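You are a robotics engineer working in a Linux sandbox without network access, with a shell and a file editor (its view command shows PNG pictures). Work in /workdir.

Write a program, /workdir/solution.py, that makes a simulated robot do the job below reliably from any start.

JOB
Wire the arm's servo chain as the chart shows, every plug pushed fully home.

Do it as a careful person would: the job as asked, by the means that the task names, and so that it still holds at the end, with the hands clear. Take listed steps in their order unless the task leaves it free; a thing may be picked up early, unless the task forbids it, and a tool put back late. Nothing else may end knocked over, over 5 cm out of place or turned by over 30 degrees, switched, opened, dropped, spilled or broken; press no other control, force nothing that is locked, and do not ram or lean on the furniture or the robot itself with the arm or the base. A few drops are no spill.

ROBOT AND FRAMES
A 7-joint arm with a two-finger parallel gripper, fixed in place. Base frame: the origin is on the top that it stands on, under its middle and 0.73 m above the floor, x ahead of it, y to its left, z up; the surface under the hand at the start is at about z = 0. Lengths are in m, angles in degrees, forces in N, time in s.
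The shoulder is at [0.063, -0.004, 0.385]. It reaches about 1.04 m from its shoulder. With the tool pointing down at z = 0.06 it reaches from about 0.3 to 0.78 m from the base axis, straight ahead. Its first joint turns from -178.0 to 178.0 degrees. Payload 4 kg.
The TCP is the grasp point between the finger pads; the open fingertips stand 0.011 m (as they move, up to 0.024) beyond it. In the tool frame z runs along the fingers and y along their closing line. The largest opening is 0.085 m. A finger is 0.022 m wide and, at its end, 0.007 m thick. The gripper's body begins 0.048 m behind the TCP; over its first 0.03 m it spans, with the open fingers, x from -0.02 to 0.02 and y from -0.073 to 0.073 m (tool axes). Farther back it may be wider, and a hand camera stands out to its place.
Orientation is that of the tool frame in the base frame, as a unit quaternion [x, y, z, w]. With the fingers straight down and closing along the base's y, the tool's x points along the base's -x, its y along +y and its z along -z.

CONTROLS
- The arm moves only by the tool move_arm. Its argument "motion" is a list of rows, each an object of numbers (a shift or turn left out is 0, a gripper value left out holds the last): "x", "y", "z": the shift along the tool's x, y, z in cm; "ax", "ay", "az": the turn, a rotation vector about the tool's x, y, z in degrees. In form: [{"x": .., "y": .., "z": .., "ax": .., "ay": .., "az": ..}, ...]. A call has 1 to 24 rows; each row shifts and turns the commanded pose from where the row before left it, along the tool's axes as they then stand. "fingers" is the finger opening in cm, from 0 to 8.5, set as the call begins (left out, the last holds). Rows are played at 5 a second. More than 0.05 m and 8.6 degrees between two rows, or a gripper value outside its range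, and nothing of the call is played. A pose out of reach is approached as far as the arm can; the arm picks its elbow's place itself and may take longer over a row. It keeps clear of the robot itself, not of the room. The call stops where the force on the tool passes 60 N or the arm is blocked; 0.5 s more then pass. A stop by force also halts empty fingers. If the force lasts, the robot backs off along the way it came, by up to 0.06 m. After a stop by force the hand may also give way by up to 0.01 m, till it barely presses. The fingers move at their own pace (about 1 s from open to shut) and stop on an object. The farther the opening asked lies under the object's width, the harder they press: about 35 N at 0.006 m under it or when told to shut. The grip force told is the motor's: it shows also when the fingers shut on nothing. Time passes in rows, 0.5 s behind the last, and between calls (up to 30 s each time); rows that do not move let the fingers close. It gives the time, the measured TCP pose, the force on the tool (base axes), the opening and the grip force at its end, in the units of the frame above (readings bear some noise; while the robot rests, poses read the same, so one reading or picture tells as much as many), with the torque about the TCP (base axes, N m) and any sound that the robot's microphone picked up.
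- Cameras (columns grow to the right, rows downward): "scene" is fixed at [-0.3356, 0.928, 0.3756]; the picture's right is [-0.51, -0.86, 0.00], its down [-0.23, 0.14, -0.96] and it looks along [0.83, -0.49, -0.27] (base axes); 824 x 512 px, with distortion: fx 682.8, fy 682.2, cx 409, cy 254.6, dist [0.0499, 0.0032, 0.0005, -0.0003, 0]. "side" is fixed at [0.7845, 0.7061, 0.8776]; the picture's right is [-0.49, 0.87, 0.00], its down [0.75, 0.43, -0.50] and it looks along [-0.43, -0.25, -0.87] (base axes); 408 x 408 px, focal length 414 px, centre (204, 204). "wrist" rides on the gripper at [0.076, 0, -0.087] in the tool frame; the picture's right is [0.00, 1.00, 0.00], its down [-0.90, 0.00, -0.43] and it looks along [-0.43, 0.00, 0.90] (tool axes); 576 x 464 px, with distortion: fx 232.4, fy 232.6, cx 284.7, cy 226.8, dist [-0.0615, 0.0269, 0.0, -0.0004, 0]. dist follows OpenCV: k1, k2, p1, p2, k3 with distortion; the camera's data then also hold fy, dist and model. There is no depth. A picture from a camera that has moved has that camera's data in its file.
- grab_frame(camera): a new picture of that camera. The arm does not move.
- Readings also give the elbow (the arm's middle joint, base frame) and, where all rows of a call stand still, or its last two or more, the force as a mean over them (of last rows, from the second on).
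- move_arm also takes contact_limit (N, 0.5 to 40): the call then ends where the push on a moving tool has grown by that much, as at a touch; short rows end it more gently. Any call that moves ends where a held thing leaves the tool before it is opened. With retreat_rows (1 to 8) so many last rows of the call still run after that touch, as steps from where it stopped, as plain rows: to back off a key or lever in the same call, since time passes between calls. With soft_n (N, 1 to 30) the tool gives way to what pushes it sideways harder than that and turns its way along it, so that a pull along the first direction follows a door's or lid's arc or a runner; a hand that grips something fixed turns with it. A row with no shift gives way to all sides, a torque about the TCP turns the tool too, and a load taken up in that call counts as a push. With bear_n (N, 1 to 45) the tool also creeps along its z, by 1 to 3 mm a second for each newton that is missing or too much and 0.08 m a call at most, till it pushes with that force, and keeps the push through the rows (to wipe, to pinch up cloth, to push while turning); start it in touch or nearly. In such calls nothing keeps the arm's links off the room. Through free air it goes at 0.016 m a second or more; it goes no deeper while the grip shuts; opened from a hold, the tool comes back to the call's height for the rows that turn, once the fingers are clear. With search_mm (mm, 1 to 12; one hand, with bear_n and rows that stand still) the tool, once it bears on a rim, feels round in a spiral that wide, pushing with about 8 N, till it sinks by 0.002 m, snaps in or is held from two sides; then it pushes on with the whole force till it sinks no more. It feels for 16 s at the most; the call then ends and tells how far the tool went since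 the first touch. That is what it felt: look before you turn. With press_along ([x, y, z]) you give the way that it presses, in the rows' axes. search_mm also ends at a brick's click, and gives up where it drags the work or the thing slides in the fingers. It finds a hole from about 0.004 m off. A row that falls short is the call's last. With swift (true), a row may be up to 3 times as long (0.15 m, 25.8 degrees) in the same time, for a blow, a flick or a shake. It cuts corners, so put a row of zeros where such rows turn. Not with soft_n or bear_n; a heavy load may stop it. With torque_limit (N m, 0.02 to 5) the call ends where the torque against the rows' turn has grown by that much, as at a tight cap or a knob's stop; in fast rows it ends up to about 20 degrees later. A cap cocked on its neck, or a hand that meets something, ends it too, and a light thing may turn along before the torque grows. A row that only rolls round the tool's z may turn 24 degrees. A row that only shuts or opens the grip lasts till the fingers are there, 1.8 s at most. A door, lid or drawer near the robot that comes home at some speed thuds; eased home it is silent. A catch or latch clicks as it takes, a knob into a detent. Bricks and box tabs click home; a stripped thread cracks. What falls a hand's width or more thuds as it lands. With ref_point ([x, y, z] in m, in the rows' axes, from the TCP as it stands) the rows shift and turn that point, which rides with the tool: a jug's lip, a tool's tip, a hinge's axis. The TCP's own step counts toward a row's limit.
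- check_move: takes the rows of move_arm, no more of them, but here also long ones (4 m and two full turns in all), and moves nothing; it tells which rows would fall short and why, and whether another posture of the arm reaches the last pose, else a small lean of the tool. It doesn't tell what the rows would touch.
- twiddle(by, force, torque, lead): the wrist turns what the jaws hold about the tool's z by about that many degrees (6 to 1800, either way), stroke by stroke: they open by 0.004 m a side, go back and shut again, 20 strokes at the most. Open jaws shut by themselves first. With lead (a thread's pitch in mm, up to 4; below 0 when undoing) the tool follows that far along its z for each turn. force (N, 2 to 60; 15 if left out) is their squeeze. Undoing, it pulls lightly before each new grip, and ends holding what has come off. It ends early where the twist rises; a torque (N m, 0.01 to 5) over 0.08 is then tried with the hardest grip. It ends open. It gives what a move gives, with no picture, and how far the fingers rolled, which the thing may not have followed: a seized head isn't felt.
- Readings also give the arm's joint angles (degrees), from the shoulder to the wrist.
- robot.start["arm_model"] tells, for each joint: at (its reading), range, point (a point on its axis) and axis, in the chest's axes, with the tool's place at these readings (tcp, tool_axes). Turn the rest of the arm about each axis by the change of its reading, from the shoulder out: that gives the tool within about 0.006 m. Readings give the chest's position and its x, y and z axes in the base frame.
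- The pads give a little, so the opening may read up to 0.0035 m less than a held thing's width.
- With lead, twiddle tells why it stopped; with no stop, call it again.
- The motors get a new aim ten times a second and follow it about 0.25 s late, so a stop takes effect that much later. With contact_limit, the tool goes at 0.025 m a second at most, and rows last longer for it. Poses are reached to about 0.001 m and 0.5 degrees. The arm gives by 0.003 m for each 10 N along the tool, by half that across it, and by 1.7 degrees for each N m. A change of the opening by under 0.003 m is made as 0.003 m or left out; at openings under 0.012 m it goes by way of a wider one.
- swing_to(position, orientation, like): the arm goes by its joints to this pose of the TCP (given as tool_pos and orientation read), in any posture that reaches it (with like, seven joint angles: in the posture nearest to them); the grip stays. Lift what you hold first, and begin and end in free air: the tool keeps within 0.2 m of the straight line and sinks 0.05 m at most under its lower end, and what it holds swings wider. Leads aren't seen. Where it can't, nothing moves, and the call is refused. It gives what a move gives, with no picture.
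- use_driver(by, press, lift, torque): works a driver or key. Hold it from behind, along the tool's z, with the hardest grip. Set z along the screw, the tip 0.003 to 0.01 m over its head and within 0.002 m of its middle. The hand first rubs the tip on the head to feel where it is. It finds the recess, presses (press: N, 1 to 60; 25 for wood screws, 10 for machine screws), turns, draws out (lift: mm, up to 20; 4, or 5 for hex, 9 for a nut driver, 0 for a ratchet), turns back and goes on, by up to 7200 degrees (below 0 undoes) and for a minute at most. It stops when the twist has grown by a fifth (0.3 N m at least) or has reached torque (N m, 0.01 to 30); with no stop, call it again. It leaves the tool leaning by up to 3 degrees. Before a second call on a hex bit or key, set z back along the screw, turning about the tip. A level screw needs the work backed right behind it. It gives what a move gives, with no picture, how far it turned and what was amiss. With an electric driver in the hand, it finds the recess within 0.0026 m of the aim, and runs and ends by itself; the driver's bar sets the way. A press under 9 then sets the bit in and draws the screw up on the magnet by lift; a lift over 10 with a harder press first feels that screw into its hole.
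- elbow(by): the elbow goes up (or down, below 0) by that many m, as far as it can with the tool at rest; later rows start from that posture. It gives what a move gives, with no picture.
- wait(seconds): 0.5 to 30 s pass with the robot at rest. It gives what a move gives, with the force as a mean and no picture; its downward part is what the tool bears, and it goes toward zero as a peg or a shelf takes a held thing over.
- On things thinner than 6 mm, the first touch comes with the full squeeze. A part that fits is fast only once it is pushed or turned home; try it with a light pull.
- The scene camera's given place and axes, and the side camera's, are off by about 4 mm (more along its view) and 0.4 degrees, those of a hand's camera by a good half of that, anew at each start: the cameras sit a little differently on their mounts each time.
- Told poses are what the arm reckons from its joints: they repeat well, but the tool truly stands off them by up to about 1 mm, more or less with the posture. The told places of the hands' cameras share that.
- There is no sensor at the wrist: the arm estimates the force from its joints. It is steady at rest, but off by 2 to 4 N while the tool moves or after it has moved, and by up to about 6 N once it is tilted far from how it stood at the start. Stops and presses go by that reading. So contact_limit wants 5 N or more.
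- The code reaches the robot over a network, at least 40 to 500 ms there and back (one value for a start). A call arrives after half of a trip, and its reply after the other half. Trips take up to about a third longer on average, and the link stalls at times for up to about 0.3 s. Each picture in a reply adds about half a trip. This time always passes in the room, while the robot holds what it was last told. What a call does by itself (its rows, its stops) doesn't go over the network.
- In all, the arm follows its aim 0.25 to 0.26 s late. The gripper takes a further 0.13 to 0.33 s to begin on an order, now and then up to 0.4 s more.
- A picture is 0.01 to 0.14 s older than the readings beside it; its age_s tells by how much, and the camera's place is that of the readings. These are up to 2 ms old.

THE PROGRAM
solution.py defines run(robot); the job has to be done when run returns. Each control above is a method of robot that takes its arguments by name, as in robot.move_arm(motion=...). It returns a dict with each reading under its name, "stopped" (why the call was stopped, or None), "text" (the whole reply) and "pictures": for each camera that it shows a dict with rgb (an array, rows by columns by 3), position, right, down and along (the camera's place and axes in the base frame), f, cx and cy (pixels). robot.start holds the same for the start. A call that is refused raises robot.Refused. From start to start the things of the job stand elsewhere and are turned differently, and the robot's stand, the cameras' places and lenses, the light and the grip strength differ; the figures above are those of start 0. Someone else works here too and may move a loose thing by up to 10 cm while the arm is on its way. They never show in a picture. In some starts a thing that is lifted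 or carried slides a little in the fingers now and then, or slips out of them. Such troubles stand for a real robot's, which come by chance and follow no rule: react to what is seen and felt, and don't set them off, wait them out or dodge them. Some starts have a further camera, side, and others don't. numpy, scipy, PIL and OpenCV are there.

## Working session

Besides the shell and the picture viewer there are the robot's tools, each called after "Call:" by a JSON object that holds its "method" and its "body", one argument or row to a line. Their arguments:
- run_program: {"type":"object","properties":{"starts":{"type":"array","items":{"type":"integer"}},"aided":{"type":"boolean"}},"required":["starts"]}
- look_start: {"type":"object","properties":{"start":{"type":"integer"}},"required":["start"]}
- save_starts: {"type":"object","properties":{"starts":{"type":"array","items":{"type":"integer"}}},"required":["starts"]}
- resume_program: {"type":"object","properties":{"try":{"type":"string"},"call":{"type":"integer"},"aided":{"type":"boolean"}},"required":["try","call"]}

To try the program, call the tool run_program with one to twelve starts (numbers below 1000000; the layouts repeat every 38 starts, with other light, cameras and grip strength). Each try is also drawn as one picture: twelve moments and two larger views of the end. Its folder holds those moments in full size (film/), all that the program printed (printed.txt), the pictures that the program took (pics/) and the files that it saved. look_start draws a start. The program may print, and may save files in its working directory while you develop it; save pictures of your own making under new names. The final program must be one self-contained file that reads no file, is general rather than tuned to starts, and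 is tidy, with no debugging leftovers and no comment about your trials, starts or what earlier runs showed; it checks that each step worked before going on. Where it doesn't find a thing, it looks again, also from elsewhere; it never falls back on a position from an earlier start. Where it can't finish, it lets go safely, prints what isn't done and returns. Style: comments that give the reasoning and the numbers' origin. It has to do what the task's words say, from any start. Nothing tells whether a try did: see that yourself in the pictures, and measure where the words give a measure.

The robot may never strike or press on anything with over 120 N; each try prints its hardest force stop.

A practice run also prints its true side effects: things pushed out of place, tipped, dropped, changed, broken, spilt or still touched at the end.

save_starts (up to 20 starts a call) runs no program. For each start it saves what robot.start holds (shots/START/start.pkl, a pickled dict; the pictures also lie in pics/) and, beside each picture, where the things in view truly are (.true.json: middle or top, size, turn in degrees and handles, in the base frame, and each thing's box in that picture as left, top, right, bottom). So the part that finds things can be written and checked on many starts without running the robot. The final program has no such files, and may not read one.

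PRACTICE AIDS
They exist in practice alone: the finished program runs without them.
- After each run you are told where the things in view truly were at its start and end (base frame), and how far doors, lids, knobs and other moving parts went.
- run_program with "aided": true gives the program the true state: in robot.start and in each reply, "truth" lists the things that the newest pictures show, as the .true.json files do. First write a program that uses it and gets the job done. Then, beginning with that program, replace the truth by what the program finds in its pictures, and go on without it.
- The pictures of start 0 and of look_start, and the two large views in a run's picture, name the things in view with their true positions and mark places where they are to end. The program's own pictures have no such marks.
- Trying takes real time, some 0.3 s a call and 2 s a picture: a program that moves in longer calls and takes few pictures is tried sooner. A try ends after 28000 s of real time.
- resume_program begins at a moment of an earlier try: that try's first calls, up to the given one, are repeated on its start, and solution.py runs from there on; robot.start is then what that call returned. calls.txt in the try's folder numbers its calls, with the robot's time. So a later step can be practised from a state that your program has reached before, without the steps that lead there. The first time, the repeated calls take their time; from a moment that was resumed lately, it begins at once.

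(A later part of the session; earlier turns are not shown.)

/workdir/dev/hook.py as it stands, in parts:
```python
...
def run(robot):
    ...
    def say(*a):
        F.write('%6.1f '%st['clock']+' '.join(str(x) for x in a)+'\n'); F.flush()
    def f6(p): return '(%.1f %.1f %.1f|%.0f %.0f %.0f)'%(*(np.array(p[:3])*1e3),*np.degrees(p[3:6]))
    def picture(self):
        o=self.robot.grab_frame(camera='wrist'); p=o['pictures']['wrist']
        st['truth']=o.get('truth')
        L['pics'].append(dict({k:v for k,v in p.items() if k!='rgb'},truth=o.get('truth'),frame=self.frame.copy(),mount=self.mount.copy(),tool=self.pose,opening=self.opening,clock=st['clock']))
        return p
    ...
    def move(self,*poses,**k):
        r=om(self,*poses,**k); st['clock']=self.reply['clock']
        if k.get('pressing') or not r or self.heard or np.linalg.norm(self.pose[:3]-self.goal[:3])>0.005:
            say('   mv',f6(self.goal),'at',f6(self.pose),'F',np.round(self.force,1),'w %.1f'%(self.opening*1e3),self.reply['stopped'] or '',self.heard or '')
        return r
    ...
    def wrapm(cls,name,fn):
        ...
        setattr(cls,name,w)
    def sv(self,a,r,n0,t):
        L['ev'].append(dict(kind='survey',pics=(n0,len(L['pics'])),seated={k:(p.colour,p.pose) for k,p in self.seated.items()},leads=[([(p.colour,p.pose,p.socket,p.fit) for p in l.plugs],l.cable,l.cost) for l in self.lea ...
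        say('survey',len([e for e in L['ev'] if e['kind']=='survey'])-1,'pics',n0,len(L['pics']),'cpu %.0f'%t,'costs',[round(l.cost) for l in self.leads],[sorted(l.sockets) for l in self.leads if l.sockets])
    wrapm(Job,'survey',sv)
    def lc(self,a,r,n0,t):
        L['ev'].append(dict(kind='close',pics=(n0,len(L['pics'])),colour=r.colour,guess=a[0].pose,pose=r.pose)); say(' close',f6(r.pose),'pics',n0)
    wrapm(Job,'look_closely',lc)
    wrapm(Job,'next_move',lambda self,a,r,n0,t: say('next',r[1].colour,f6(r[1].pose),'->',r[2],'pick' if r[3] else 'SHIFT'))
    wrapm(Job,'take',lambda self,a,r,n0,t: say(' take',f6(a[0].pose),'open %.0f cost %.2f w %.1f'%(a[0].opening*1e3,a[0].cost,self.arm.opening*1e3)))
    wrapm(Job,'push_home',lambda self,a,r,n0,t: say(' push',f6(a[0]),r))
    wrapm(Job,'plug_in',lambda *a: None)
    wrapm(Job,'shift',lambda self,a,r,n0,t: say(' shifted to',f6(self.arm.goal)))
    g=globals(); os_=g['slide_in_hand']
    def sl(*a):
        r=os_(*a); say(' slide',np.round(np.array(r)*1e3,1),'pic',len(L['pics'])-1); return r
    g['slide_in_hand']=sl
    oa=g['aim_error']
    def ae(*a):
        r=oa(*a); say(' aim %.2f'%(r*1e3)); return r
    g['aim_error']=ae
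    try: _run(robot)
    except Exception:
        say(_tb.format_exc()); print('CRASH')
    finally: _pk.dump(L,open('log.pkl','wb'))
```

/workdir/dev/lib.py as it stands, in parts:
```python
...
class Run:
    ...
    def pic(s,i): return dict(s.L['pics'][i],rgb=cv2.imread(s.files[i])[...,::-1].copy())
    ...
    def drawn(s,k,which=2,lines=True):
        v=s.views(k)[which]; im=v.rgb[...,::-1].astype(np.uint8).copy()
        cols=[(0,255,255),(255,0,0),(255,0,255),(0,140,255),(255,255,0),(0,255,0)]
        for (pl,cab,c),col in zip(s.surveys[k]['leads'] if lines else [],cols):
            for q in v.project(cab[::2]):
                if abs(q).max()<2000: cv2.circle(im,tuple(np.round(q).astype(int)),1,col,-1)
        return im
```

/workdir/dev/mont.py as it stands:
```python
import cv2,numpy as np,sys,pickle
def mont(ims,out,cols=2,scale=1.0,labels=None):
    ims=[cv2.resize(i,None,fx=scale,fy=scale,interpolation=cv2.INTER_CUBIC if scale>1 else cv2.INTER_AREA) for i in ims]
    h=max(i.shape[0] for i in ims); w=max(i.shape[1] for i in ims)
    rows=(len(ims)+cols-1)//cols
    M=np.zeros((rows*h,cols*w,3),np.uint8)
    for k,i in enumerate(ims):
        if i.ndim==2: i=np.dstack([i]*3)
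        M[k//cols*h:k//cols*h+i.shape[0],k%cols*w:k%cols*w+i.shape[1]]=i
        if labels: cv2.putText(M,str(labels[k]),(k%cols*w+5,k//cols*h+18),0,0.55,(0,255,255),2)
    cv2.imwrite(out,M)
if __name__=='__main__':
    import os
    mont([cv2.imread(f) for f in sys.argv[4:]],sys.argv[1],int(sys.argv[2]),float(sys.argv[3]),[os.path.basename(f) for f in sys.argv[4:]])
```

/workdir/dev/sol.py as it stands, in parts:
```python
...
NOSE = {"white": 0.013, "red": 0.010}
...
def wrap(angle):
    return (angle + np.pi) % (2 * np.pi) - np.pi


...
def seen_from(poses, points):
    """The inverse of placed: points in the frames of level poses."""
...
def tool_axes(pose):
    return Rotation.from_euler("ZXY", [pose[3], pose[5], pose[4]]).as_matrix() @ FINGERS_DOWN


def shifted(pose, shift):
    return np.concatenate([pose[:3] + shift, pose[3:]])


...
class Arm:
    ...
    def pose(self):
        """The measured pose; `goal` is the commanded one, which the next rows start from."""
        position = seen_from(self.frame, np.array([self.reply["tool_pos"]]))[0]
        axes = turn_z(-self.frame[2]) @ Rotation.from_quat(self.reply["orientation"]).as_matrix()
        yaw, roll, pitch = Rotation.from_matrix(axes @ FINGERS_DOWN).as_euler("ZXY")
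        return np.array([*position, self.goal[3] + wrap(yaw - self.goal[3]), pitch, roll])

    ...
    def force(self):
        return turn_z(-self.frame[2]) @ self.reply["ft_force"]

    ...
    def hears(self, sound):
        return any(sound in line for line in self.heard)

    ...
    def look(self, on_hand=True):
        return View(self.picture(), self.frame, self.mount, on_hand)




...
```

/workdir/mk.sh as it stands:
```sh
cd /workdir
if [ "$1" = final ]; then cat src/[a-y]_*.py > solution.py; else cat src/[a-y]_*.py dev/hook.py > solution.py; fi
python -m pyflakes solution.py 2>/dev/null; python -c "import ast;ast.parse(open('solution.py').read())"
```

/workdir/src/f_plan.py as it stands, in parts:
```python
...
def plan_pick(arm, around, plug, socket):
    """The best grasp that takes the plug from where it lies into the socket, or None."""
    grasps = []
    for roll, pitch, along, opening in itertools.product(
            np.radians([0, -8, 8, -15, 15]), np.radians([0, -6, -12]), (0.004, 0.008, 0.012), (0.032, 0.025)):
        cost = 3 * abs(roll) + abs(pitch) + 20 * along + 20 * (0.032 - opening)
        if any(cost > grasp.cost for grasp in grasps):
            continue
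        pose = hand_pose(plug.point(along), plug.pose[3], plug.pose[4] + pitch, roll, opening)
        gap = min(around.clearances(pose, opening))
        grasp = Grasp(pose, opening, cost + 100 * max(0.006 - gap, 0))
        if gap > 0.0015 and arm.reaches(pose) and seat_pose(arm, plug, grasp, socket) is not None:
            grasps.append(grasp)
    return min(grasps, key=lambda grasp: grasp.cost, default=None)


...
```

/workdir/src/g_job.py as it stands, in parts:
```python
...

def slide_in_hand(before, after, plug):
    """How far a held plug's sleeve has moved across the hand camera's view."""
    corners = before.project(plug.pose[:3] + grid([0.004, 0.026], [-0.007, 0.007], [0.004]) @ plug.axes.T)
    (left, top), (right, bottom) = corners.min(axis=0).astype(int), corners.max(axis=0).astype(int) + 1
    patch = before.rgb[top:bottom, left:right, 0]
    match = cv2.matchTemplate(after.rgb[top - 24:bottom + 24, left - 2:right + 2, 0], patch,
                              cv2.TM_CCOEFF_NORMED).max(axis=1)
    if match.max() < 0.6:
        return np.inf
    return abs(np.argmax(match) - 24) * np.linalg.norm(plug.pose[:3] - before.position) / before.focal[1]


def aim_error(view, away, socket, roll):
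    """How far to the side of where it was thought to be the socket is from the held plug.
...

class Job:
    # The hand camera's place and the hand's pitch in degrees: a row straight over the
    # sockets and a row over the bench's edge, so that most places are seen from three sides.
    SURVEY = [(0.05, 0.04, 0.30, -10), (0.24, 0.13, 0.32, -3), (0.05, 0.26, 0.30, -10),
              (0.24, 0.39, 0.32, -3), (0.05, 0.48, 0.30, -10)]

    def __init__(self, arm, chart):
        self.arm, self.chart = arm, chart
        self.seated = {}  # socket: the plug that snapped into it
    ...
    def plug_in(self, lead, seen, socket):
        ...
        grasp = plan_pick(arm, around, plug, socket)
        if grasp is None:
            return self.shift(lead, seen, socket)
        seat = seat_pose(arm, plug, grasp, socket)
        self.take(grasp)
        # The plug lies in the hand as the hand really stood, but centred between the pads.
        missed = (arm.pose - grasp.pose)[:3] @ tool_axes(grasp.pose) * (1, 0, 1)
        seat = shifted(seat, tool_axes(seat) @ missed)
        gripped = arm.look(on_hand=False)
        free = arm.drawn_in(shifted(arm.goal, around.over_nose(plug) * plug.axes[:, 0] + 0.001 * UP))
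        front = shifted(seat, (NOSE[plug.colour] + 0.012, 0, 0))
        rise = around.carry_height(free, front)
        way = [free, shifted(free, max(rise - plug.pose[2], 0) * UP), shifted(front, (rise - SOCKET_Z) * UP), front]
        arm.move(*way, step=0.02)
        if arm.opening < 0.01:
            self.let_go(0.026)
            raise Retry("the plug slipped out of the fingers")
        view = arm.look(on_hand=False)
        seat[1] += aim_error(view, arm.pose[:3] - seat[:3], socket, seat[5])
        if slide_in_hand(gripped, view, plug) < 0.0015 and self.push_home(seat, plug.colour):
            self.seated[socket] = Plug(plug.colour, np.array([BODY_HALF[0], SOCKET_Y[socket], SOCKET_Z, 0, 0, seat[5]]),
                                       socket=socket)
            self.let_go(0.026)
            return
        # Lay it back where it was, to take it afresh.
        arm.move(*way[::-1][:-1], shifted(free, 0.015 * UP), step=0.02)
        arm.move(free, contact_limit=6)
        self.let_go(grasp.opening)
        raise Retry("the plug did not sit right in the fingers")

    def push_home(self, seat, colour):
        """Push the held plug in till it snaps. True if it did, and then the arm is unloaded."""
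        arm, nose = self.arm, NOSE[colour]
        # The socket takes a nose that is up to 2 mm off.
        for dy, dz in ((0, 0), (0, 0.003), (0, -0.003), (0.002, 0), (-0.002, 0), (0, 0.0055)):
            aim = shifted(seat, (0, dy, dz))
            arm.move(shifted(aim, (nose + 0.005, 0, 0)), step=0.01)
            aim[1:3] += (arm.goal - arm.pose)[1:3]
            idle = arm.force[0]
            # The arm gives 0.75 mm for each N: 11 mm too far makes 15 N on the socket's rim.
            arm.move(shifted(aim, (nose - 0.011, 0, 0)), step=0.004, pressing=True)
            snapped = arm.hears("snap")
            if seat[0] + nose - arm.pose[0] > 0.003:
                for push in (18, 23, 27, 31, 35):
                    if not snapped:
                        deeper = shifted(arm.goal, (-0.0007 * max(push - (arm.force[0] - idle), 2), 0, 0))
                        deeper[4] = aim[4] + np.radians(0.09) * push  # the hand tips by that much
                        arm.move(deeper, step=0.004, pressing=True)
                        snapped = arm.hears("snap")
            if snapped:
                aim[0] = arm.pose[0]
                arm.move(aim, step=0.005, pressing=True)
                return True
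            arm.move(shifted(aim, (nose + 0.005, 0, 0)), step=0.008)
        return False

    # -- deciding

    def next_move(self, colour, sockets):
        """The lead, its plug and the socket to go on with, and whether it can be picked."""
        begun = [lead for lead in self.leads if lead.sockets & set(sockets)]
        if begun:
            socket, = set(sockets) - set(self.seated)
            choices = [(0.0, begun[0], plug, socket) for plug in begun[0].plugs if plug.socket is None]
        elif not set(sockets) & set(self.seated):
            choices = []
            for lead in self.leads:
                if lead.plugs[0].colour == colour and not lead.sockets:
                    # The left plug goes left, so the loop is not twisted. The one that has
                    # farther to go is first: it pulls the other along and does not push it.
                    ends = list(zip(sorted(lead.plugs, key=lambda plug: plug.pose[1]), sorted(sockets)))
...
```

View /workdir/start0/pics/000_scene.png

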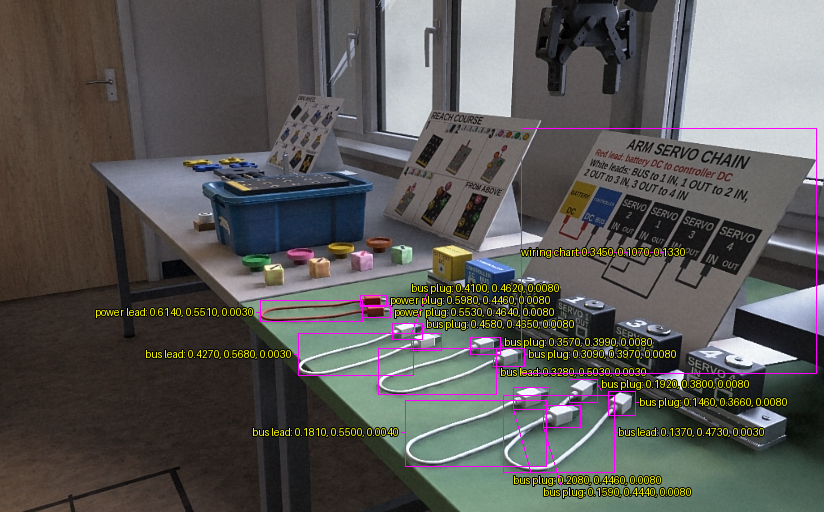

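```bash
cd /workdir; for r in 011_start0 011_start28 011_start4; do echo == $r; grep -v -e survey -e '   mv' -e close runs/$r/trace.txt | cut -c8-100 | tr '\n' ';' | sed 's/next /\n/g' | cut -c1-330 | head -14; echo; done
```

```text
== 011_start0

red (150.4 41.1 9.0|-22 2 -6) -> 1 pick; take (154.5 39.4 28.5|-22 0 0) open 32 cost 0.08 w 15.8; aim 0.00; slide 0.0 pic 14; push (16.5 88.0 62.1|0 0 0) True;
red (100.3 -29.2 8.1|47 2 3) -> 0 pick; take (102.7 -26.6 28.5|48 0 0) open 32 cost 0.08 w 15.8; aim 0.00; slide 0.6 pic 23; push (17.5 0.0 62.5|0 0 0) True;
white (148.3 184.6 9.1|4 -0 -2) -> 5 pick; take (151.5 184.8 28.5|4 0 0) open 32 cost 0.08 w 15.8; aim 0.00; slide 0.0 pic 32; push (17.0 298.0 62.6|0 0 0) True;
white (139.9 137.0 9.6|68 -1 5) -> 2 pick; take (142.1 140.8 28.5|68 0 0) open 32 cost 0.08 w 15.8; aim 0.00; slide inf pic 41;plug_in RETRY the plug did not sit right in the fingers pics 38 42;
white (141.3 136.9 9.7|70 0 6) -> 2 pick; take (142.8 140.3 28.5|71 0 0) open 32 cost 0.08 w 15.8; aim 0.00; slide inf pic 50;plug_in RETRY the plug did not sit right in the fingers pics 47 51;
white (141.8 137.0 10.0|73 -1 1) -> 2 pick; take (143.4 140.2 28.5|73 0 0) open 32 cost 0.08 w 15.8; aim 0.00; slide inf pic 59;plug_in RETRY the plug did not sit right in the fingers pics 56 60;
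white (142.4 136.5 9.2|74 -2 2) -> 2 pick; take (143.8 139.9 28.5|74 0 0) open 32 cost 0.08 w 15.8; aim 0.00; slide inf pic 68;plug_in RETRY the plug did not sit right in the fingers pics 65 69;
white (142.2 136.2 9.3|75 -2 2) -> 2 pick; take (143.5 139.2 28.5|75 0 0) open 32 cost 0.08 w 15.8; aim 0.00; slide inf pic 77;plug_in RETRY the plug did not sit right in the fingers pics 74 78;
white (142.5 135.8 10.3|75 5 5) -> 2 pick; take (143.7 139.4 28.5|76 0 0) open 32 cost 0.08 w 15.8; aim 0.00; slide inf pic 91;plug_in RETRY the plug did not sit right in the fingers pics 88 92;
white (142.7 135.5 9.6|77 -2 2) -> 2 pick; take (143.8 139.4 28.5|77 0 0) open 32 cost 0.08 w 15.8; aim 0.00; slide inf pic 100;plug_in RETRY the plug did not sit right in the fingers pics 97 101;
white (142.5 135.5 10.2|78 2 2) -> 2 pick; take (143.8 139.0 28.5|79 0 0) open 32 cost 0.08 w 15.8; aim 0.00; slide inf pic 109;plug_in RETRY the plug did not sit right in the fingers pics 106 110;
white (142.4 134.9 9.8|79 1 3) -> 2 pick; take (143.7 140.2 30.5|78 3 0) open 32 cost 0.08 w 15.8; aim 0.00; slide inf pic 118;plug_in RETRY the plug did not sit right in the fingers pics 115 119;

== 011_start28

red (65.0 20.8 8.3|17 -1 5) -> 1 pick; take (69.2 26.2 29.5|17 -6 -8) open 32 cost 0.68 w 16.8; aim 2.33; slide 0.0 pic 14; push (18.6 90.3 64.2|0 -6 0) True;
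red (76.1 -24.1 7.7|36 -2 3) -> 0 SHIFT; take (81.7 -10.7 29.8|61 30 -8) open 41 cost 1.25 w 17.2; shifted to (95.6 99.0 117.0|61 30 -8);
red (75.8 30.5 7.6|47 4 -2) -> 0 pick; take (78.5 39.3 28.5|47 0 -8) open 32 cost 0.58 w 16.4; aim 0.00; slide 0.0 pic 30; push (21.2 6.5 61.9|0 0 -18) False;plug_in RETRY the plug did not sit right in the fingers pics 27 31;
red (74.4 29.2 7.3|44 5 0) -> 0 pick; take (79.1 38.4 28.5|44 0 -8) open 32 cost 0.66 w 16.4; aim 2.84; slide 0.0 pic 39; push (24.8 9.6 62.9|0 0 -18) False;plug_in RETRY the plug did not sit right in the fingers pics 36 40;
red (78.8 26.9 8.5|38 5 5) -> 0 pick; take (83.4 39.0 29.7|39 0 -15) open 25 cost 1.17 w 16.8; aim 0.00; slide 0.0 pic 48; push (24.6 7.2 64.2|0 0 -18) False;plug_in RETRY the plug did not sit right in the fingers pics 45 49;
red (84.8 27.6 8.0|42 4 4) -> 0 pick; take (86.1 38.1 30.7|43 0 -15) open 32 cost 1.05 w 17.2; aim 1.65; slide 0.0 pic 57; push (21.0 9.0 64.7|0 0 -18) False;plug_in RETRY the plug did not sit right in the fingers pics 54 58;
red (92.9 28.7 8.0|43 4 4) -> 0 pick; take (91.7 38.1 32.6|43 1 -15) open 32 cost 0.87 w 16.8; aim 0.00; slide 0.0 pic 66; push (16.5 6.7 62.6|0 0 -18) False;plug_in RETRY the plug did not sit right in the fingers pics 63 67;
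red (91.1 28.0 7.8|41 4 3) -> 0 pick; take (90.3 36.9 31.0|42 2 -15) open 32 cost 0.87 w 17.5; aim 1.13; slide 0.0 pic 75; push (17.0 7.8 62.4|0 0 -18) False;plug_in RETRY the plug did not sit right in the fingers pics 72 76;
red (88.1 19.2 8.0|36 3 4) -> 0 pick; take (87.3 26.8 30.7|37 0 -15) open 32 cost 0.87 w 17.5; aim 1.50; slide 0.0 pic 84; push (16.9 9.0 65.0|0 0 -18) False;plug_in RETRY the plug did not sit right in the fingers pics 81 85;
red (94.0 15.0 7.4|44 4 4) -> 0 pick; take (91.7 20.3 30.7|45 0 -15) open 32 cost 0.87 w 17.5; aim 1.60; slide 0.6 pic 93; push (16.8 9.1 65.2|0 0 -18) False;plug_in RETRY the plug did not sit right in the fingers pics 90 94;

== 011_start4

red (182.5 47.4 7.2|38 -3 3) -> 1 pick; take (185.8 49.3 28.5|35 0 0) open 32 cost 0.08 w 16.1; aim 1.06; slide 0.0 pic 14; push (16.6 89.1 63.6|0 0 0) True;
red (210.1 -27.7 7.2|82 -1 -4) -> 0 pick; take (210.8 -23.7 28.5|81 0 0) open 32 cost 0.08 w 16.1; aim 1.90; slide 0.0 pic 23; push (16.7 1.9 62.6|0 0 0) False;plug_in RETRY the plug did not sit right in the fingers pics 20 24;
red (210.0 -29.4 6.5|93 1 -1) -> 0 pick; take (209.7 -24.8 28.5|94 0 0) open 32 cost 0.08 w 16.1; aim 1.14; slide 0.6 pic 32; push (16.9 1.1 63.3|0 0 0) True;
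white (55.4 162.8 9.2|-41 3 -3) -> 5 pick; take (62.0 157.3 28.5|-41 0 0) open 32 cost 0.16 w 16.1; aim 0.78; slide 0.6 pic 41; push (20.8 298.8 62.9|0 0 0) True;
white (40.8 133.8 8.9|29 1 1) -> 2 pick; take (50.9 138.6 28.5|30 0 0) open 25 cost 0.46 w 16.1; aim 0.00; slide 0.0 pic 50; push (25.5 122.0 63.3|0 0 0) False;plug_in RETRY the plug did not sit right in the fingers pics 47 51;
white (55.1 146.0 8.9|32 0 0) -> 2 pick; take (58.0 147.2 28.5|33 0 0) open 32 cost 0.08 w 16.1; aim 1.27; slide 0.0 pic 59; push (16.7 123.3 63.2|0 0 0) True;
white (107.5 249.0 8.8|7 1 2) -> 3 pick; take (111.3 249.4 28.5|7 0 0) open 25 cost 0.22 w 16.1; aim 0.72; slide 0.0 pic 68; push (16.6 196.7 62.8|0 0 0) True;
white (89.3 301.8 8.9|-40 -2 -9) -> 6 SHIFT; take (80.5 313.3 28.7|-40 -15 -8) open 30 cost 1.43 w 16.8; shifted to (129.4 355.6 126.5|-40 -15 -8);
white (145.4 318.3 8.4|-71 0 -2) -> 6 pick; take (146.9 314.9 28.5|-71 0 0) open 32 cost 0.08 w 16.1; aim 0.00; slide 4.7 pic 84;plug_in RETRY the plug did not sit right in the fingers pics 81 85;
white (145.9 318.2 8.1|-72 -1 -1) -> 6 pick; take (147.3 314.9 28.5|-72 0 0) open 32 cost 0.08 w 16.1; aim 0.99; slide 4.7 pic 93;plug_in RETRY the plug did not sit right in the fingers pics 90 94;
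white (145.4 318.9 8.6|-74 -0 -1) -> 6 pick; take (146.9 315.5 28.5|-73 0 0) open 32 cost 0.08 w 16.1; aim 0.00; slide 4.7 pic 102;plug_in RETRY the plug did not sit right in the fingers pics 99 103;
white (145.5 318.9 8.4|-74 -1 -1) -> 6 pick; take (147.0 315.6 28.5|-74 0 0) open 32 cost 0.08 w 16.1; aim 0.00; slide 4.7 pic 111;plug_in RETRY the plug did not sit right in the fingers pics 108 112;
white (146.4 318.6 8.2|-75 -0 -1) -> 6 pick; take (147.9 315.4 28.5|-75 0 0) open 32 cost 0.08 w 16.1; aim -2.79; slide 4.7 pic 120;plug_in RETRY the plug did not sit right in the fingers pics 117 121;
```

```bash
cd /workdir; grep -e '   mv' -e push runs/011_start0/trace.txt | head -50 | cut -c1-170; cat runs/011_start0/calls.txt | tail -3
```

```text
  54.2    mv (15.5 87.7 62.7|-0 0 0) at (22.5 88.7 62.3|0 -1 -0) F [10.5 -1.  -1.7] w 15.8  
  55.3    mv (9.8 87.7 62.7|-0 2 0) at (21.6 89.2 61.8|1 0 -0) F [15.8 -2.6 -6.8] w 15.8  
  56.3    mv (4.4 87.7 62.7|-0 2 0) at (17.4 88.9 61.7|0 0 -0) F [17.5 -3.3 -9.1] w 15.8  ['heard: snap']
  57.5    mv (17.4 87.7 62.7|-0 -0 0) at (17.2 88.5 61.8|0 -0 0) F [ 2.3  1.9 -1.7] w 15.8  
  57.5  push (16.5 88.0 62.1|0 0 0) True
  96.3    mv (16.5 0.1 62.5|-0 0 0) at (23.8 0.8 62.8|0 -1 -0) F [10.4 -1.4 -3.9] w 15.8  
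  97.3    mv (12.0 0.1 62.5|-0 2 0) at (21.7 0.7 62.1|0 0 -0) F [12.6 -2.7 -6. ] w 15.8  
  98.3    mv (5.4 0.1 62.5|-0 2 0) at (17.6 0.7 62.2|0 0 -0) F [16.  -1.3 -5.1] w 15.8  ['heard: snap']
  99.5    mv (17.6 0.1 62.5|-0 -0 0) at (17.5 0.5 62.3|-0 -0 0) F [ 0.9 -0.1 -0.6] w 15.8  
  99.5  push (17.5 0.0 62.5|0 0 0) True
 135.8    mv (19.0 298.0 62.5|0 0 0) at (23.9 298.2 62.9|0 -1 -0) F [ 6.8  1.3 -2.3] w 15.8  
 137.0    mv (11.0 298.0 62.5|0 2 0) at (20.1 298.3 62.5|0 0 -0) F [13.2  1.  -6.4] w 15.8  
 138.0    mv (3.9 298.0 62.5|0 2 0) at (15.5 298.8 62.5|0 0 -0) F [16.3  1.4 -7.1] w 15.8  ['heard: snap']
 139.4    mv (15.5 298.0 62.5|0 -0 0) at (15.4 298.6 62.5|-0 0 0) F [-1.2  2.2  0.3] w 15.8  
 139.4  push (17.0 298.0 62.6|0 0 0) True
331 579.8 s move_arm
332 581.2 s move_arm
333 582.6 s move_arm
```

```bash
cd /workdir; python - <<'E'
import re
p='src/g_job.py'; s=open(p).read()
a=s.index('def slide_in_hand'); b=s.index('class Job:')
s=s[:a]+s[b:]
s=s.replace('''        gripped = arm.look(on_hand=False)
''','')
s=s.replace('''        view = arm.look(on_hand=False)
        seat[1] += aim_error(view, arm.pose[:3] - seat[:3], socket, seat[5])
        if slide_in_hand(gripped, view, plug) < 0.0015 and self.push_home(seat, plug.colour):
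''','''        if self.push_home(seat, plug.colour):
''')
a=s.index('    def push_home'); b=s.index('    # -- deciding')
s=s[:a]+'''    def push_home(self, seat, colour):
        """Push the held plug in till it snaps. True if it did; else it is drawn back out."""
        arm, nose = self.arm, NOSE[colour]
        # The socket takes a nose that is up to 2 mm off. A plug that slides in the fingers
        # mostly sinks, so higher aims come first.
        for dy, dz in ((0, 0), (0, 0.003), (0, -0.003), (0.002, 0), (-0.002, 0), (0, 0.006)):
            aim = shifted(seat, (0, dy, dz))
            before = shifted(aim, (nose + 0.005, 0, 0))
            arm.move(before, step=0.01)
            aim[1:3] += (arm.goal - arm.pose)[1:3]
            outcome = self.press(aim, nose)
            if outcome == "home":
                return True
            arm.move(before, step=0.008)
            if outcome == "stuck":
                break
        return False

    def press(self, seat, nose):
        """Push ever harder towards the seat: the plug ends "home", "blocked" or "stuck"."""
        arm = self.arm
        idle = arm.force[0]
        goal = shifted(seat, (nose, 0, 0))
        # Plugs snap at 17 to 30 N; from about 33 N on they slide back between the pads.
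        for wanted in (13, 18, 23, 27, 30, 33):
            # The arm gives 0.7 mm and tips by 0.09 degrees for each N.
            goal[0] -= 0.0007 * max(wanted - (arm.force[0] - idle), 2)
            goal[4] = seat[4] + np.radians(0.09) * wanted * (wanted > 13)
            arm.move(goal.copy(), step=0.004, pressing=True)
            to_go = arm.pose[0] - seat[0]
            if arm.hears("snap"):
                arm.move(shifted(seat, (to_go, 0, 0)), step=0.005, pressing=True)
                return "home"
            if arm.force[0] - idle > 13 and to_go > nose - 0.0022:
                return "blocked"
            if to_go < -0.003:
                break
        return "stuck"

'''+s[b:]
open(p,'w').write(s)
p='src/f_plan.py'; s=open(p).read()
s=s.replace("(0.004, 0.008, 0.012), (0.032","(0.004, 0.008), (0.032")
open(p,'w').write(s)
p='dev/hook.py'; s=open(p).read()
a=s.index("    g=globals()"); b=s.index("    try: _run")
s=s[:a]+'''    def inhand(arm,tag):
        arm.picture(); t=st['truth']
        if not t: return
        best=None
        for th in (t if isinstance(t,list) else t['things']):
            if th['name'] in('bus plug','power plug'):
                c=seen_from(arm.frame,np.array([th['centre']]))[0]
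                d=(c-arm.pose[:3])@tool_axes(arm.pose)
                if best is None or np.linalg.norm(d-(0,0,.02))<np.linalg.norm(best[0]-(0,0,.02)): best=d,np.degrees(wrap(np.radians(th['yaw']-90)-arm.frame[2]-arm.pose[3])),th['tilt']
        if best: say(' %s#%d'%(tag,len(L['pics'])-1),'[%.0f %.0f %.0f y%.0f t%.0f]'%(*(best[0]*1e3),best[1],best[2]))
    ot=Job.take
    def tk(self,*a,**k):
        r=ot(self,*a,**k); inhand(self.arm,'got'); return r
    Job.take=tk
    op=Job.push_home
    def ph(self,*a,**k):
        inhand(self.arm,'pre'); return op(self,*a,**k)
    Job.push_home=ph
    wrapm(Job,'press',lambda self,a,r,n0,t: say(' '+r))
'''+s[b:]
s=s.replace("    wrapm(Job,'push_home',lambda self,a,r,n0,t: say(' push',f6(a[0]),r))\n","")
s=s.replace("say(' take',f6(a[0].pose),'open %.0f cost %.2f w %.1f'%(a[0].opening*1e3,a[0].cost,self.arm.opening*1e3))","say(' take p%.0f r%.0f o%.0f c%.1f w%.1f'%(*np.degrees(a[0].pose[4:]),a[0].opening*1e3,a[0].cost,self.arm.opening*1e3))")
s=s.replace("say('next',r[1].colour,f6(r[1].pose),'->',r[2],'pick' if r[3] else 'SHIFT')","say('next','%d<-(%.0f %.0f %.0f|%.0f)'%(r[2],*(r[1].pose[:3]*1e3),np.degrees(r[1].pose[3])),'' if r[3] else 'SHIFT')")
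open(p,'w').write(s)
E
cat > tr.sh <<'E'
for r in "$@"; do echo "== $r"; grep -v -e survey -e '   mv' -e ' close' /workdir/runs/$r/trace.txt | cut -c8-100 | sed 's/take p-\?0 r-\?0 o32 c0.1/take/' | tr '\n' ';' | sed 's/next /\n/g' | cut -c1-260; echo; done
E
sh mk.sh
```

```text
(no output)
```

Call:
{"method": "run_program", "body": {
  "starts": [0,4,28,1],
  "aided": true
}}

```text
start 0: the program ran to its end; ended at 986 s after 540 calls; force stops 1, the hardest at 77 N; side effects: none; picture: runs/012_start0/film.png
truly, at the start (base frame, m): power lead middle [0.614, 0.551, 0.003]; power plug middle [0.598, 0.446, 0.008], turned 158.0 degrees; power plug middle [0.553, 0.464, 0.008], turned 158.0 degrees; bus lead middle [0.427, 0.568, 0.003]; bus plug middle [0.458, 0.465, 0.008], turned -176.0 degrees; bus plug middle [0.41, 0.462, 0.008], turned -176.0 degrees; bus lead middle [0.328, 0.503, 0.003]; bus plug middle [0.357, 0.399, 0.008], turned -177.0 degrees; bus plug middle [0.309, 0.397, 0.008], turned -177.0 degrees; bus lead middle [0.181, 0.55, 0.004]; bus plug middle [0.208, 0.446, 0.008], turned -178.0 degrees; bus plug middle [0.159, 0.444, 0.008], turned -179.0 degrees; bus lead middle [0.137, 0.473, 0.003]; bus plug middle [0.192, 0.38, 0.008], turned -164.0 degrees; bus plug middle [0.146, 0.366, 0.008], turned -162.0 degrees; wiring chart middle [0.345, 0.107, 0.133], turned 169.0 degrees
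truly, at the end (base frame, m): power lead middle [0.55, 0.427, 0.022]; power plug middle [0.595, 0.327, 0.042], turned 180.0 degrees; power plug middle [0.507, 0.327, 0.042], turned -180.0 degrees; bus lead middle [0.294, 0.399, 0.038]; bus plug middle [0.449, 0.391, 0.01], turned 15.0 degrees; bus plug middle [0.195, 0.326, 0.043], turned 0.0 degrees; bus lead middle [0.328, 0.424, 0.019]; bus plug middle [0.401, 0.329, 0.041], turned 175.0 degrees; bus plug middle [0.263, 0.325, 0.042], turned 180.0 degrees; bus lead middle [0.181, 0.55, 0.004]; bus plug middle [0.208, 0.446, 0.008], turned -178.0 degrees; bus plug middle [0.159, 0.444, 0.008], turned -179.0 degrees; bus lead middle [0.137, 0.473, 0.003]; bus plug middle [0.192, 0.38, 0.008], turned -164.0 degrees; bus plug middle [0.146, 0.366, 0.008], turned -162.0 degrees; control board middle [-0.11, 0.305, 0.005], turned -177.0 degrees
2 OUT to 3 IN: the plug did not sit right in the fingers
2 OUT to 3 IN: the fingers did not close on the lead alone
2 OUT to 3 IN: the plug did not sit right in the fingers
2 OUT to 3 IN: the lead was not found
2 OUT to 3 IN: the lead was not found
2 OUT to 3 IN: the lead was not found
2 OUT to 3 IN: the lead was not found
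2 OUT to 3 IN: the lead was not found
2 OUT to 3 IN: the lead was not found
2 OUT to 3 IN: the lead was not found
2 OUT to 3 IN: the lead was not found
2 OUT to 3 IN: the lead was not found
Stopped: 2 OUT to 3 IN would not go in.

start 4: the program ran to its end; ended at 639 s after 395 calls; force stops 0; side effects: none; picture: runs/012_start4/film.png
truly, at the start (base frame, m): power lead middle [0.694, 0.092, 0.003]; power plug middle [0.625, 0.013, 0.008], turned 126.0 degrees; power plug middle [0.596, 0.052, 0.008], turned 126.0 degrees; bus lead middle [0.607, 0.126, 0.003]; bus plug middle [0.496, 0.122, 0.008], turned 62.0 degrees; bus plug middle [0.519, 0.164, 0.008], turned 62.0 degrees; bus lead middle [0.622, 0.29, 0.003]; bus plug middle [0.521, 0.254, 0.008], turned 97.0 degrees; bus plug middle [0.515, 0.301, 0.008], turned 97.0 degrees; bus lead middle [0.579, 0.388, 0.003]; bus plug middle [0.476, 0.363, 0.008], turned 95.0 degrees; bus plug middle [0.473, 0.406, 0.008], turned 88.0 degrees; bus lead middle [0.621, 0.458, 0.003]; bus plug middle [0.513, 0.474, 0.008], turned 69.0 degrees; bus plug middle [0.533, 0.517, 0.008], turned 69.0 degrees; target cube middle [0.557, -0.19, 0.016], turned 87.0 degrees
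truly, at the end (base frame, m): power lead middle [0.527, 0.049, 0.022]; power plug middle [0.427, 0.005, 0.042], turned 90.0 degrees; power plug middle [0.427, 0.093, 0.042], turned 90.0 degrees; bus lead middle [0.519, 0.225, 0.025]; bus plug middle [0.426, 0.127, 0.042], turned 90.0 degrees; bus plug middle [0.426, 0.303, 0.042], turned 90.0 degrees; bus lead middle [0.524, 0.267, 0.022]; bus plug middle [0.425, 0.201, 0.042], turned 90.0 degrees; bus plug middle [0.425, 0.337, 0.042], turned 90.0 degrees; bus lead middle [0.521, 0.32, 0.025]; bus plug middle [0.425, 0.235, 0.042], turned 90.0 degrees; bus plug middle [0.425, 0.405, 0.042], turned 90.0 degrees; bus lead middle [0.528, 0.472, 0.022]; bus plug middle [0.425, 0.439, 0.042], turned 90.0 degrees; bus plug middle [0.425, 0.507, 0.042], turned 90.0 degrees; target cube middle [0.381, -0.19, 0.016], turned 105.0 degrees
BUS to 1 IN: the plug did not sit right in the fingers
BUS to 1 IN: the plug did not sit right in the fingers
All five leads are plugged in.

start 28: the program ran to its end; ended at 649 s after 393 calls; force stops 0; side effects: none; picture: runs/012_start28/film.png
truly, at the start (base frame, m): power lead middle [0.886, -0.06, 0.003]; power plug middle [0.857, -0.162, 0.008], turned 151.0 degrees; power plug middle [0.815, -0.139, 0.008], turned 151.0 degrees; bus lead middle [0.796, 0.028, 0.003]; bus plug middle [0.746, -0.067, 0.008], turned 139.0 degrees; bus plug middle [0.709, -0.036, 0.008], turned 139.0 degrees; bus lead middle [0.721, 0.137, 0.003]; bus plug middle [0.708, 0.031, 0.008], turned 160.0 degrees; bus plug middle [0.663, 0.047, 0.008], turned 160.0 degrees; bus lead middle [0.61, 0.236, 0.003]; bus plug middle [0.594, 0.129, 0.008], turned 159.0 degrees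; bus plug middle [0.549, 0.147, 0.008], turned 159.0 degrees; bus lead middle [0.601, 0.337, 0.003]; bus plug middle [0.545, 0.245, 0.008], turned 136.0 degrees; bus plug middle [0.511, 0.278, 0.008], turned 136.0 degrees; wiring chart middle [0.481, -0.186, 0.133], turned 132.0 degrees
truly, at the end (base frame, m): power lead middle [0.834, -0.088, 0.022]; power plug middle [0.794, -0.189, 0.042], turned 135.0 degrees; power plug middle [0.732, -0.127, 0.042], turned 133.0 degrees; bus lead middle [0.702, 0.031, 0.024]; bus plug middle [0.706, -0.104, 0.042], turned 135.0 degrees; bus plug middle [0.582, 0.02, 0.042], turned 135.0 degrees; bus lead middle [0.683, 0.054, 0.022]; bus plug middle [0.654, -0.052, 0.042], turned 134.0 degrees; bus plug middle [0.558, 0.044, 0.042], turned 135.0 degrees; bus lead middle [0.638, 0.099, 0.025]; bus plug middle [0.63, -0.028, 0.042], turned 135.0 degrees; bus plug middle [0.51, 0.092, 0.042], turned 135.0 degrees; bus lead middle [0.534, 0.212, 0.022]; bus plug middle [0.486, 0.116, 0.042], turned 135.0 degrees; bus plug middle [0.437, 0.164, 0.042], turned 135.0 degrees; wiring chart middle [0.481, -0.186, 0.133], turned 132.0 degrees
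1 OUT to 2 IN: the plug did not sit right in the fingers
All five leads are plugged in.

start 1: the program ran to its end; ended at 1302 s after 607 calls; force stops 0; side effects: none; picture: runs/012_start1/film.png
truly, at the start (base frame, m): power lead middle [0.605, 0.489, 0.003]; power plug middle [0.575, 0.387, 0.008], turned 150.0 degrees; power plug middle [0.533, 0.411, 0.008], turned 150.0 degrees; bus lead middle [0.439, 0.51, 0.004]; bus plug middle [0.476, 0.409, 0.008], turned -175.0 degrees; bus plug middle [0.426, 0.404, 0.008], turned -171.0 degrees; bus lead middle [0.396, 0.521, 0.004]; bus plug middle [0.37, 0.416, 0.008], turned 151.0 degrees; bus plug middle [0.327, 0.44, 0.008], turned 160.0 degrees; bus lead middle [0.168, 0.523, 0.003]; bus plug middle [0.244, 0.446, 0.008], turned -148.0 degrees; bus plug middle [0.203, 0.421, 0.008], turned -148.0 degrees; bus lead middle [0.08, 0.553, 0.003]; bus plug middle [0.112, 0.451, 0.008], turned -176.0 degrees; bus plug middle [0.064, 0.447, 0.008], turned -176.0 degrees; ballast slug middle [-0.135, 0.395, 0.015], turned 90.0 degrees
truly, at the end (base frame, m): power lead middle [0.55, 0.427, 0.022]; power plug middle [0.595, 0.328, 0.042], turned -180.0 degrees; power plug middle [0.507, 0.327, 0.042], turned 180.0 degrees; bus lead middle [0.386, 0.42, 0.023]; bus plug middle [0.473, 0.326, 0.042], turned -180.0 degrees; bus plug middle [0.297, 0.326, 0.042], turned 180.0 degrees; bus lead middle [0.383, 0.492, 0.004]; bus plug middle [0.291, 0.464, 0.008], turned 102.0 degrees; bus plug middle [0.273, 0.476, 0.008], turned 106.0 degrees; bus lead middle [0.32, 0.427, 0.03]; bus plug middle [0.398, 0.328, 0.042], turned -177.0 degrees; bus plug middle [0.264, 0.328, 0.043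], turned 177.0 degrees; bus lead middle [0.28, 0.422, 0.029]; bus plug middle [0.365, 0.326, 0.042], turned -180.0 degrees; bus plug middle [0.195, 0.326, 0.042], turned -180.0 degrees; wiring chart middle [0.353, 0.093, 0.133], turned 176.0 degrees
3 OUT to 4 IN: no way to get at the plug
3 OUT to 4 IN: the lead was not found
3 OUT to 4 IN: the lead was not found
3 OUT to 4 IN: the lead was not found
3 OUT to 4 IN: the lead was not found
3 OUT to 4 IN: the lead was not found
3 OUT to 4 IN: the lead was not found
3 OUT to 4 IN: the lead was not found
3 OUT to 4 IN: the lead was not found
Stopped: 3 OUT to 4 IN would not go in.
```

```bash
cd /workdir; sh tr.sh 012_start0 012_start1 012_start4 012_start28 | grep -v "^ *$" | cut -c1-330
```

```text
== 012_start0
1<-(150 40 8|-20) ; take w15.8; got#18 [-7 1 19 y0 t90]; pre#19 [-7 0 19 y1 t91]; home;
0<-(100 -29 8|47) ; take w15.8; got#37 [-6 -0 19 y-0 t90]; pre#38 [-6 0 20 y1 t90]; home;
5<-(149 184 10|4) ; take w15.8; got#46 [-6 1 21 y-0 t90]; pre#47 [-6 1 21 y-0 t90]; home;
2<-(140 137 10|68) ; take p2 r0 o32 c0.1 w15.8; got#55 [-8 -0 24 y-0 t90]; pre#56 [-7 0 24 y-0 t88]; home;
3<-(86 237 9|3) ; take w15.8; got#64 [-6 1 20 y-1 t90]; pre#65 [-5 -0 21 y-0 t90]; home;
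6<-(74 288 16|-31) SHIFT; take p0 r0 o30 c1.7 w15.8; got#73 [-8 0 28 y0 t90]; shifted to (119.8 330.8 136.8|-32 0 -0);
6<-(110 333 9|-58) ; take w15.8; got#91 [-7 1 21 y0 t90]; pre#92 [-7 0 21 y0 t90]; home;
4<-(40 146 18|106) ; take p-14 r8 o25 c0.7 w15.8; got#100 [-7 0 24 y-180 t55]; pre#101 [-8 1 24 y180 t66]; blocked; blocked; blocked; blocked; blocked; blocked;plug_in RETRY the plug did not sit right in the fingers pics 98 102;
4<-(38 146 15|91) ;
4<-(39 144 14|85) ; take p-15 r15 o25 c1.3 w17.6; got#116 [-9 1 25 y175 t71]; pre#117 [-9 1 25 y180 t85]; blocked; blocked; blocked; blocked; blocked; blocked;plug_in RETRY the plug did not sit right in the fingers pics 114 118;
7<-(63 295 11|-39) ; take p-8 r0 o32 c0.2 w15.8; got#125 [-10 0 22 y-180 t78]; pre#126 [-11 -0 21 y180 t86]; home;next_move RETRY the lead was not found pics 132 132;next_move RETRY the lead was not found pics 137 137;next_move RETRY the lead was not found pic
== 012_start1
1<-(98 61 9|-30) ; take w15.9; got#13 [-6 0 21 y-0 t90]; pre#14 [-6 0 21 y-1 t90]; home;
0<-(57 15 8|21) ; take w15.9; got#22 [-5 -0 21 y1 t90]; pre#23 [-6 -0 21 y1 t90]; home;
5<-(91 169 9|9) ; take w15.9; got#31 [-6 0 20 y1 t90]; pre#32 [-7 -1 21 y1 t90]; home;
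2<-(86 117 10|48) ; take w15.9; got#40 [-5 -1 21 y-0 t90]; pre#41 [-6 -0 21 y-0 t90]; home;
3<-(133 352 9|32) ; take w15.9; got#49 [-5 -0 21 y-0 t90]; pre#50 [-6 -1 20 y0 t90]; home;
6<-(93 386 9|-58) ; take w15.9; got#58 [-7 0 21 y0 t90]; pre#59 [-6 -0 21 y0 t90]; home;
7<-(84 303 8|-19) SHIFT; take p0 r8 o18 c1.0 w2.7; got#67 [-37 0 19 y-0 t90]; shifted to (123.6 333.9 127.4|-26 -0 8);
4<-(65 288 13|-26) SHIFT; take p0 r0 o30 c1.6 w15.9; got#75 [-6 -1 26 y-0 t87]; shifted to (112.2 302.0 136.5|-26 -0 -0);
4<-(114 304 9|-55) SHIFT; take p0 r0 o30 c0.8 w15.9; got#83 [-18 0 24 y-0 t87]; shifted to (162.9 280.0 130.1|-55 1 -1);
4<-(138 483 9|5) ; take w15.9; got#101 [-6 0 21 y-0 t90]; pre#102 [-6 -1 21 y0 t90]; home;
7<-(126 460 9|-78) ; take w15.9; got#120 [-7 -0 21 y0 t90]; pre#121 [-7 -1 21 y0 t90]; home;
9<-(233 -134 14|170) SHIFT;shift RETRY no way to get at the plug pics 132 132;next_move RETRY the lead was not found pics 147 147;next_move RETRY the lead was not found pics 162 162;next_move RETRY the lead was not found pics 177 177;next_move RETRY the lead w
== 012_start4
1<-(182 47 7|38) ; take w16.1; got#13 [-4 0 21 y0 t90]; pre#14 [-3 -0 22 y0 t91]; home;
0<-(210 -28 7|82) ; take w16.1; got#22 [-4 1 21 y-0 t90]; pre#23 [-5 -0 21 y1 t90]; home;
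5<-(56 163 9|-47) ; take p0 r0 o25 c0.3 w16.1; got#31 [-10 -1 21 y-0 t90]; pre#32 [-10 -0 21 y-1 t91]; home;
2<-(40 134 9|29) ; take p0 r8 o32 c0.6 w16.8; got#40 [-10 -0 21 y-0 t90]; pre#41 [-10 -0 22 y-0 t90]; stuck;plug_in RETRY the plug did not sit right in the fingers pics 38 42;
2<-(41 135 9|30) ; take p0 r8 o32 c0.7 w16.8; got#49 [-10 -0 21 y0 t90]; pre#50 [-10 -0 21 y0 t90]; stuck;plug_in RETRY the plug did not sit right in the fingers pics 47 51;
2<-(42 137 9|31) ; take p0 r8 o32 c0.6 w16.3; got#58 [-9 -0 21 y0 t90]; pre#59 [-10 -1 21 y0 t90]; home;
3<-(108 249 9|7) ; take p0 r0 o25 c0.2 w16.1; got#67 [-6 -1 20 y0 t90]; pre#68 [-6 -1 21 y0 t90]; home;
6<-(90 301 9|-40) SHIFT; take p-15 r-8 o30 c1.5 w16.3; got#76 [6 -1 24 y1 t90]; shifted to (130.2 354.2 126.0|-40 -15 -8);
6<-(146 317 8|-71) ; take w16.1; got#84 [-7 -0 21 y0 t90]; pre#85 [-6 -1 21 y-1 t90]; home;
7<-(60 400 9|-0) ; take w16.1; got#93 [-6 -1 20 y1 t90]; pre#94 [-6 -1 20 y1 t90]; home;
4<-(61 356 9|8) ; take p0 r0 o25 c0.6 w16.1; got#102 [-5 -1 21 y0 t90]; pre#103 [-6 -1 22 y0 t90]; home;
8<-(100 467 9|-22) ; take w16.1; got#111 [-6 -1 20 y0 t90]; pre#112 [-6 -1 21 y0 t90]; home;
9<-(108 523 8|-53) ; take w16.1; got#120 [-7 -0 19 y0 t90]; pre#121 [-6 -1 20 y0 t90]; home;
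== 012_start28
1<-(65 22 8|17) ; take p-6 r-8 o32 c0.7 w16.8; got#13 [-9 -1 21 y1 t90]; pre#14 [-8 -1 22 y0 t90]; home;
0<-(76 -24 8|35) SHIFT; take p30 r-8 o41 c1.3 w16.8; got#22 [-5 -0 27 y-3 t90]; shifted to (96.0 99.1 117.5|60 30 -8);
0<-(75 31 7|46) ; take p0 r-8 o32 c0.6 w16.4; got#30 [-7 -0 20 y-0 t90]; pre#31 [-8 -0 19 y0 t90]; home;
5<-(64 168 9|4) ; take w16.0; got#39 [-6 -1 21 y-0 t90]; pre#40 [-6 -0 21 y0 t91]; home;
2<-(63 123 10|43) ; take w16.0; got#48 [-5 -0 20 y0 t90]; pre#49 [-5 -0 21 y0 t91]; home;
3<-(110 218 9|25) ; take w16.0; got#57 [-6 -1 20 y-0 t90]; pre#58 [-7 -0 21 y0 t90]; home;
6<-(65 273 8|-25) ; take p0 r15 o25 c1.5 w17.2; got#66 [-12 0 24 y0 t90]; pre#67 [-12 1 24 y0 t91]; blocked; blocked; blocked; stuck;plug_in RETRY the plug did not sit right in the fingers pics 64 68;
6<-(71 270 8|-24) SHIFT; take p0 r8 o30 c1.1 w16.8; got#75 [5 0 23 y1 t89]; shifted to (57.1 227.5 131.0|-24 0 8);
6<-(70 241 9|-20) ; take w16.0; got#83 [-7 -0 21 y0 t90]; pre#84 [-7 -0 21 y0 t90]; home;
4<-(99 367 9|25) ; take w16.0; got#92 [-6 -0 20 y-0 t90]; pre#93 [-6 0 20 y0 t90]; home;
7<-(72 403 8|-48) ; take w16.0; got#101 [-7 -0 21 y0 t90]; pre#102 [-7 0 21 y0 t90]; home;
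8<-(146 483 8|0) ; take w16.0; got#110 [-6 0 21 y-1 t90]; pre#111 [-7 0 21 y-0 t90]; home;
9<-(130 541 8|-62) ; take w16.0; got#119 [-7 -0 20 y0 t90]; pre#120 [-7 -0 21 y0 t91]; home;
```

```bash
cd /workdir; grep -n -e survey -e next -e pop -e thud -e force -e close runs/012_start0/trace.txt | sed -n 14,50p | cut -c1-190
```

```text
46: 283.2 next 3<-(86 237 9|3) 
47: 296.4  close (85.5 237.2 7.5|3 0 0) pics 62
56: 325.6 survey 5 pics 66 71 cpu 7 costs [9, 8, 9, 9, 8] [[0, 1], [3], [2, 5]]
57: 325.6 next 6<-(74 288 16|-31) SHIFT
58: 337.1  close (74.9 288.9 14.2|-34 3 -3) pics 71
62: 352.8    mv (36.9 399.4 162.2|-14 -6 1) at (36.9 399.4 162.2|-14 -6 1) F [-0.  -1.1 -1.4] w 85.3 stopped in row 5: the force on the tool passed its limit at 77 N (the readings are from a
63: 405.7 survey 6 pics 74 89 cpu 39 costs [10, 11, 7, 7, 7] [[0, 1], [3]]
64: 405.7 next 6<-(110 333 9|-58) 
65: 425.9  close (110.2 333.0 7.5|-58 0 0) pics 89
74: 453.9 survey 7 pics 93 98 cpu 11 costs [9, 24, 8, 9, 8] [[0, 1], [3, 6]]
75: 453.9 next 4<-(40 146 18|106) 
76: 470.4  close (40.3 147.1 19.3|104 -14 5) pics 98
98: 515.6    mv (43.1 146.1 43.2|104 -14 8) at (43.1 146.1 43.2|104 -14 8) F [1.1 0.8 2.4] w 15.8 stopped in row 1: the force on the tool changed by as much as was asked; the commanded pose 
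100: 531.2 survey 8 pics 102 107 cpu 13 costs [9, 11, 9, 8, 9] [[0, 1], [3, 6]]
101: 531.2 next 4<-(38 146 15|91) 
102: 549.3  close (39.0 146.5 16.6|90 -17 -15) pics 107
103: 558.6 take RETRY the fingers did not close on the lead alone pics 109 109
104: 558.6 plug_in RETRY the fingers did not close on the lead alone pics 107 109
105: 571.2 survey 9 pics 109 114 cpu 12 costs [9, 11, 9, 8, 8] [[0, 1], [3, 6]]
106: 571.2 next 4<-(39 144 14|85) 
107: 589.6  close (40.1 145.0 16.6|84 -15 -14) pics 114
127: 632.4    mv (45.9 141.9 43.9|83 -15 15) at (45.9 141.9 43.9|83 -15 15) F [ 0.1 -1.4  0.3] w 15.8 stopped in row 1: the force on the tool changed by as much as was asked; the commanded p
129: 646.1 survey 10 pics 118 123 cpu 13 costs [9, 11, 8, 9, 8] [[0, 1], [3, 6]]
130: 646.1 next 7<-(63 295 11|-39) 
131: 663.9  close (63.6 294.7 11.4|-38 -8 -5) pics 123
141: 693.2 survey 11 pics 127 132 cpu 10 costs [9, 9, 7, 9, 41] [[0, 1], [3, 6], [5]]
142: 693.2 next_move RETRY the lead was not found pics 132 132
143: 713.3 survey 12 pics 132 137 cpu 10 costs [10, 8, 9, 9, 70] [[0, 1], [3, 6], [2, 5]]
144: 713.3 next_move RETRY the lead was not found pics 137 137
145: 733.6 survey 13 pics 137 142 cpu 11 costs [11, 10, 8, 9, 66] [[0, 1], [3, 6], [2, 5]]
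146: 733.6 next_move RETRY the lead was not found pics 142 142
147: 777.1 survey 14 pics 142 152 cpu 31 costs [8, 7, 6, 8, 38] [[0, 1], [3, 6], [5]]
148: 777.1 next_move RETRY the lead was not found pics 152 152
149: 857.6 survey 15 pics 152 167 cpu 37 costs [13, 10, 7, 8] [[0, 1], [3, 6]]
150: 857.6 next_move RETRY the lead was not found pics 167 167
151: 875.7 survey 16 pics 167 172 cpu 9 costs [9, 9, 7, 9, 71] [[0, 1], [3, 6], [2, 5]]
152: 875.7 next_move RETRY the lead was not found pics 172 172
```

```bash
cd /workdir/dev; cat > sv.py <<'E'
from lib import *
r=Run(sys.argv[1]); ims=[];lab=[]
for a in sys.argv[2:]:
    if a[0]=='s':
        k,w=(a[1:].split(':')+['2'])[:2]; ims.append(r.drawn(int(k),int(w)))
    else: ims.append(r.pic(int(a))['rgb'][...,::-1].copy())
    lab.append(a)
mont(ims,'/workdir/m.png',3 if len(ims)>4 or len(ims)==3 else 2,1.0,lab)
E
python sv.py 012_start0 s4 s5 s6 s7 s8 s9
```

```text
(no output)
```

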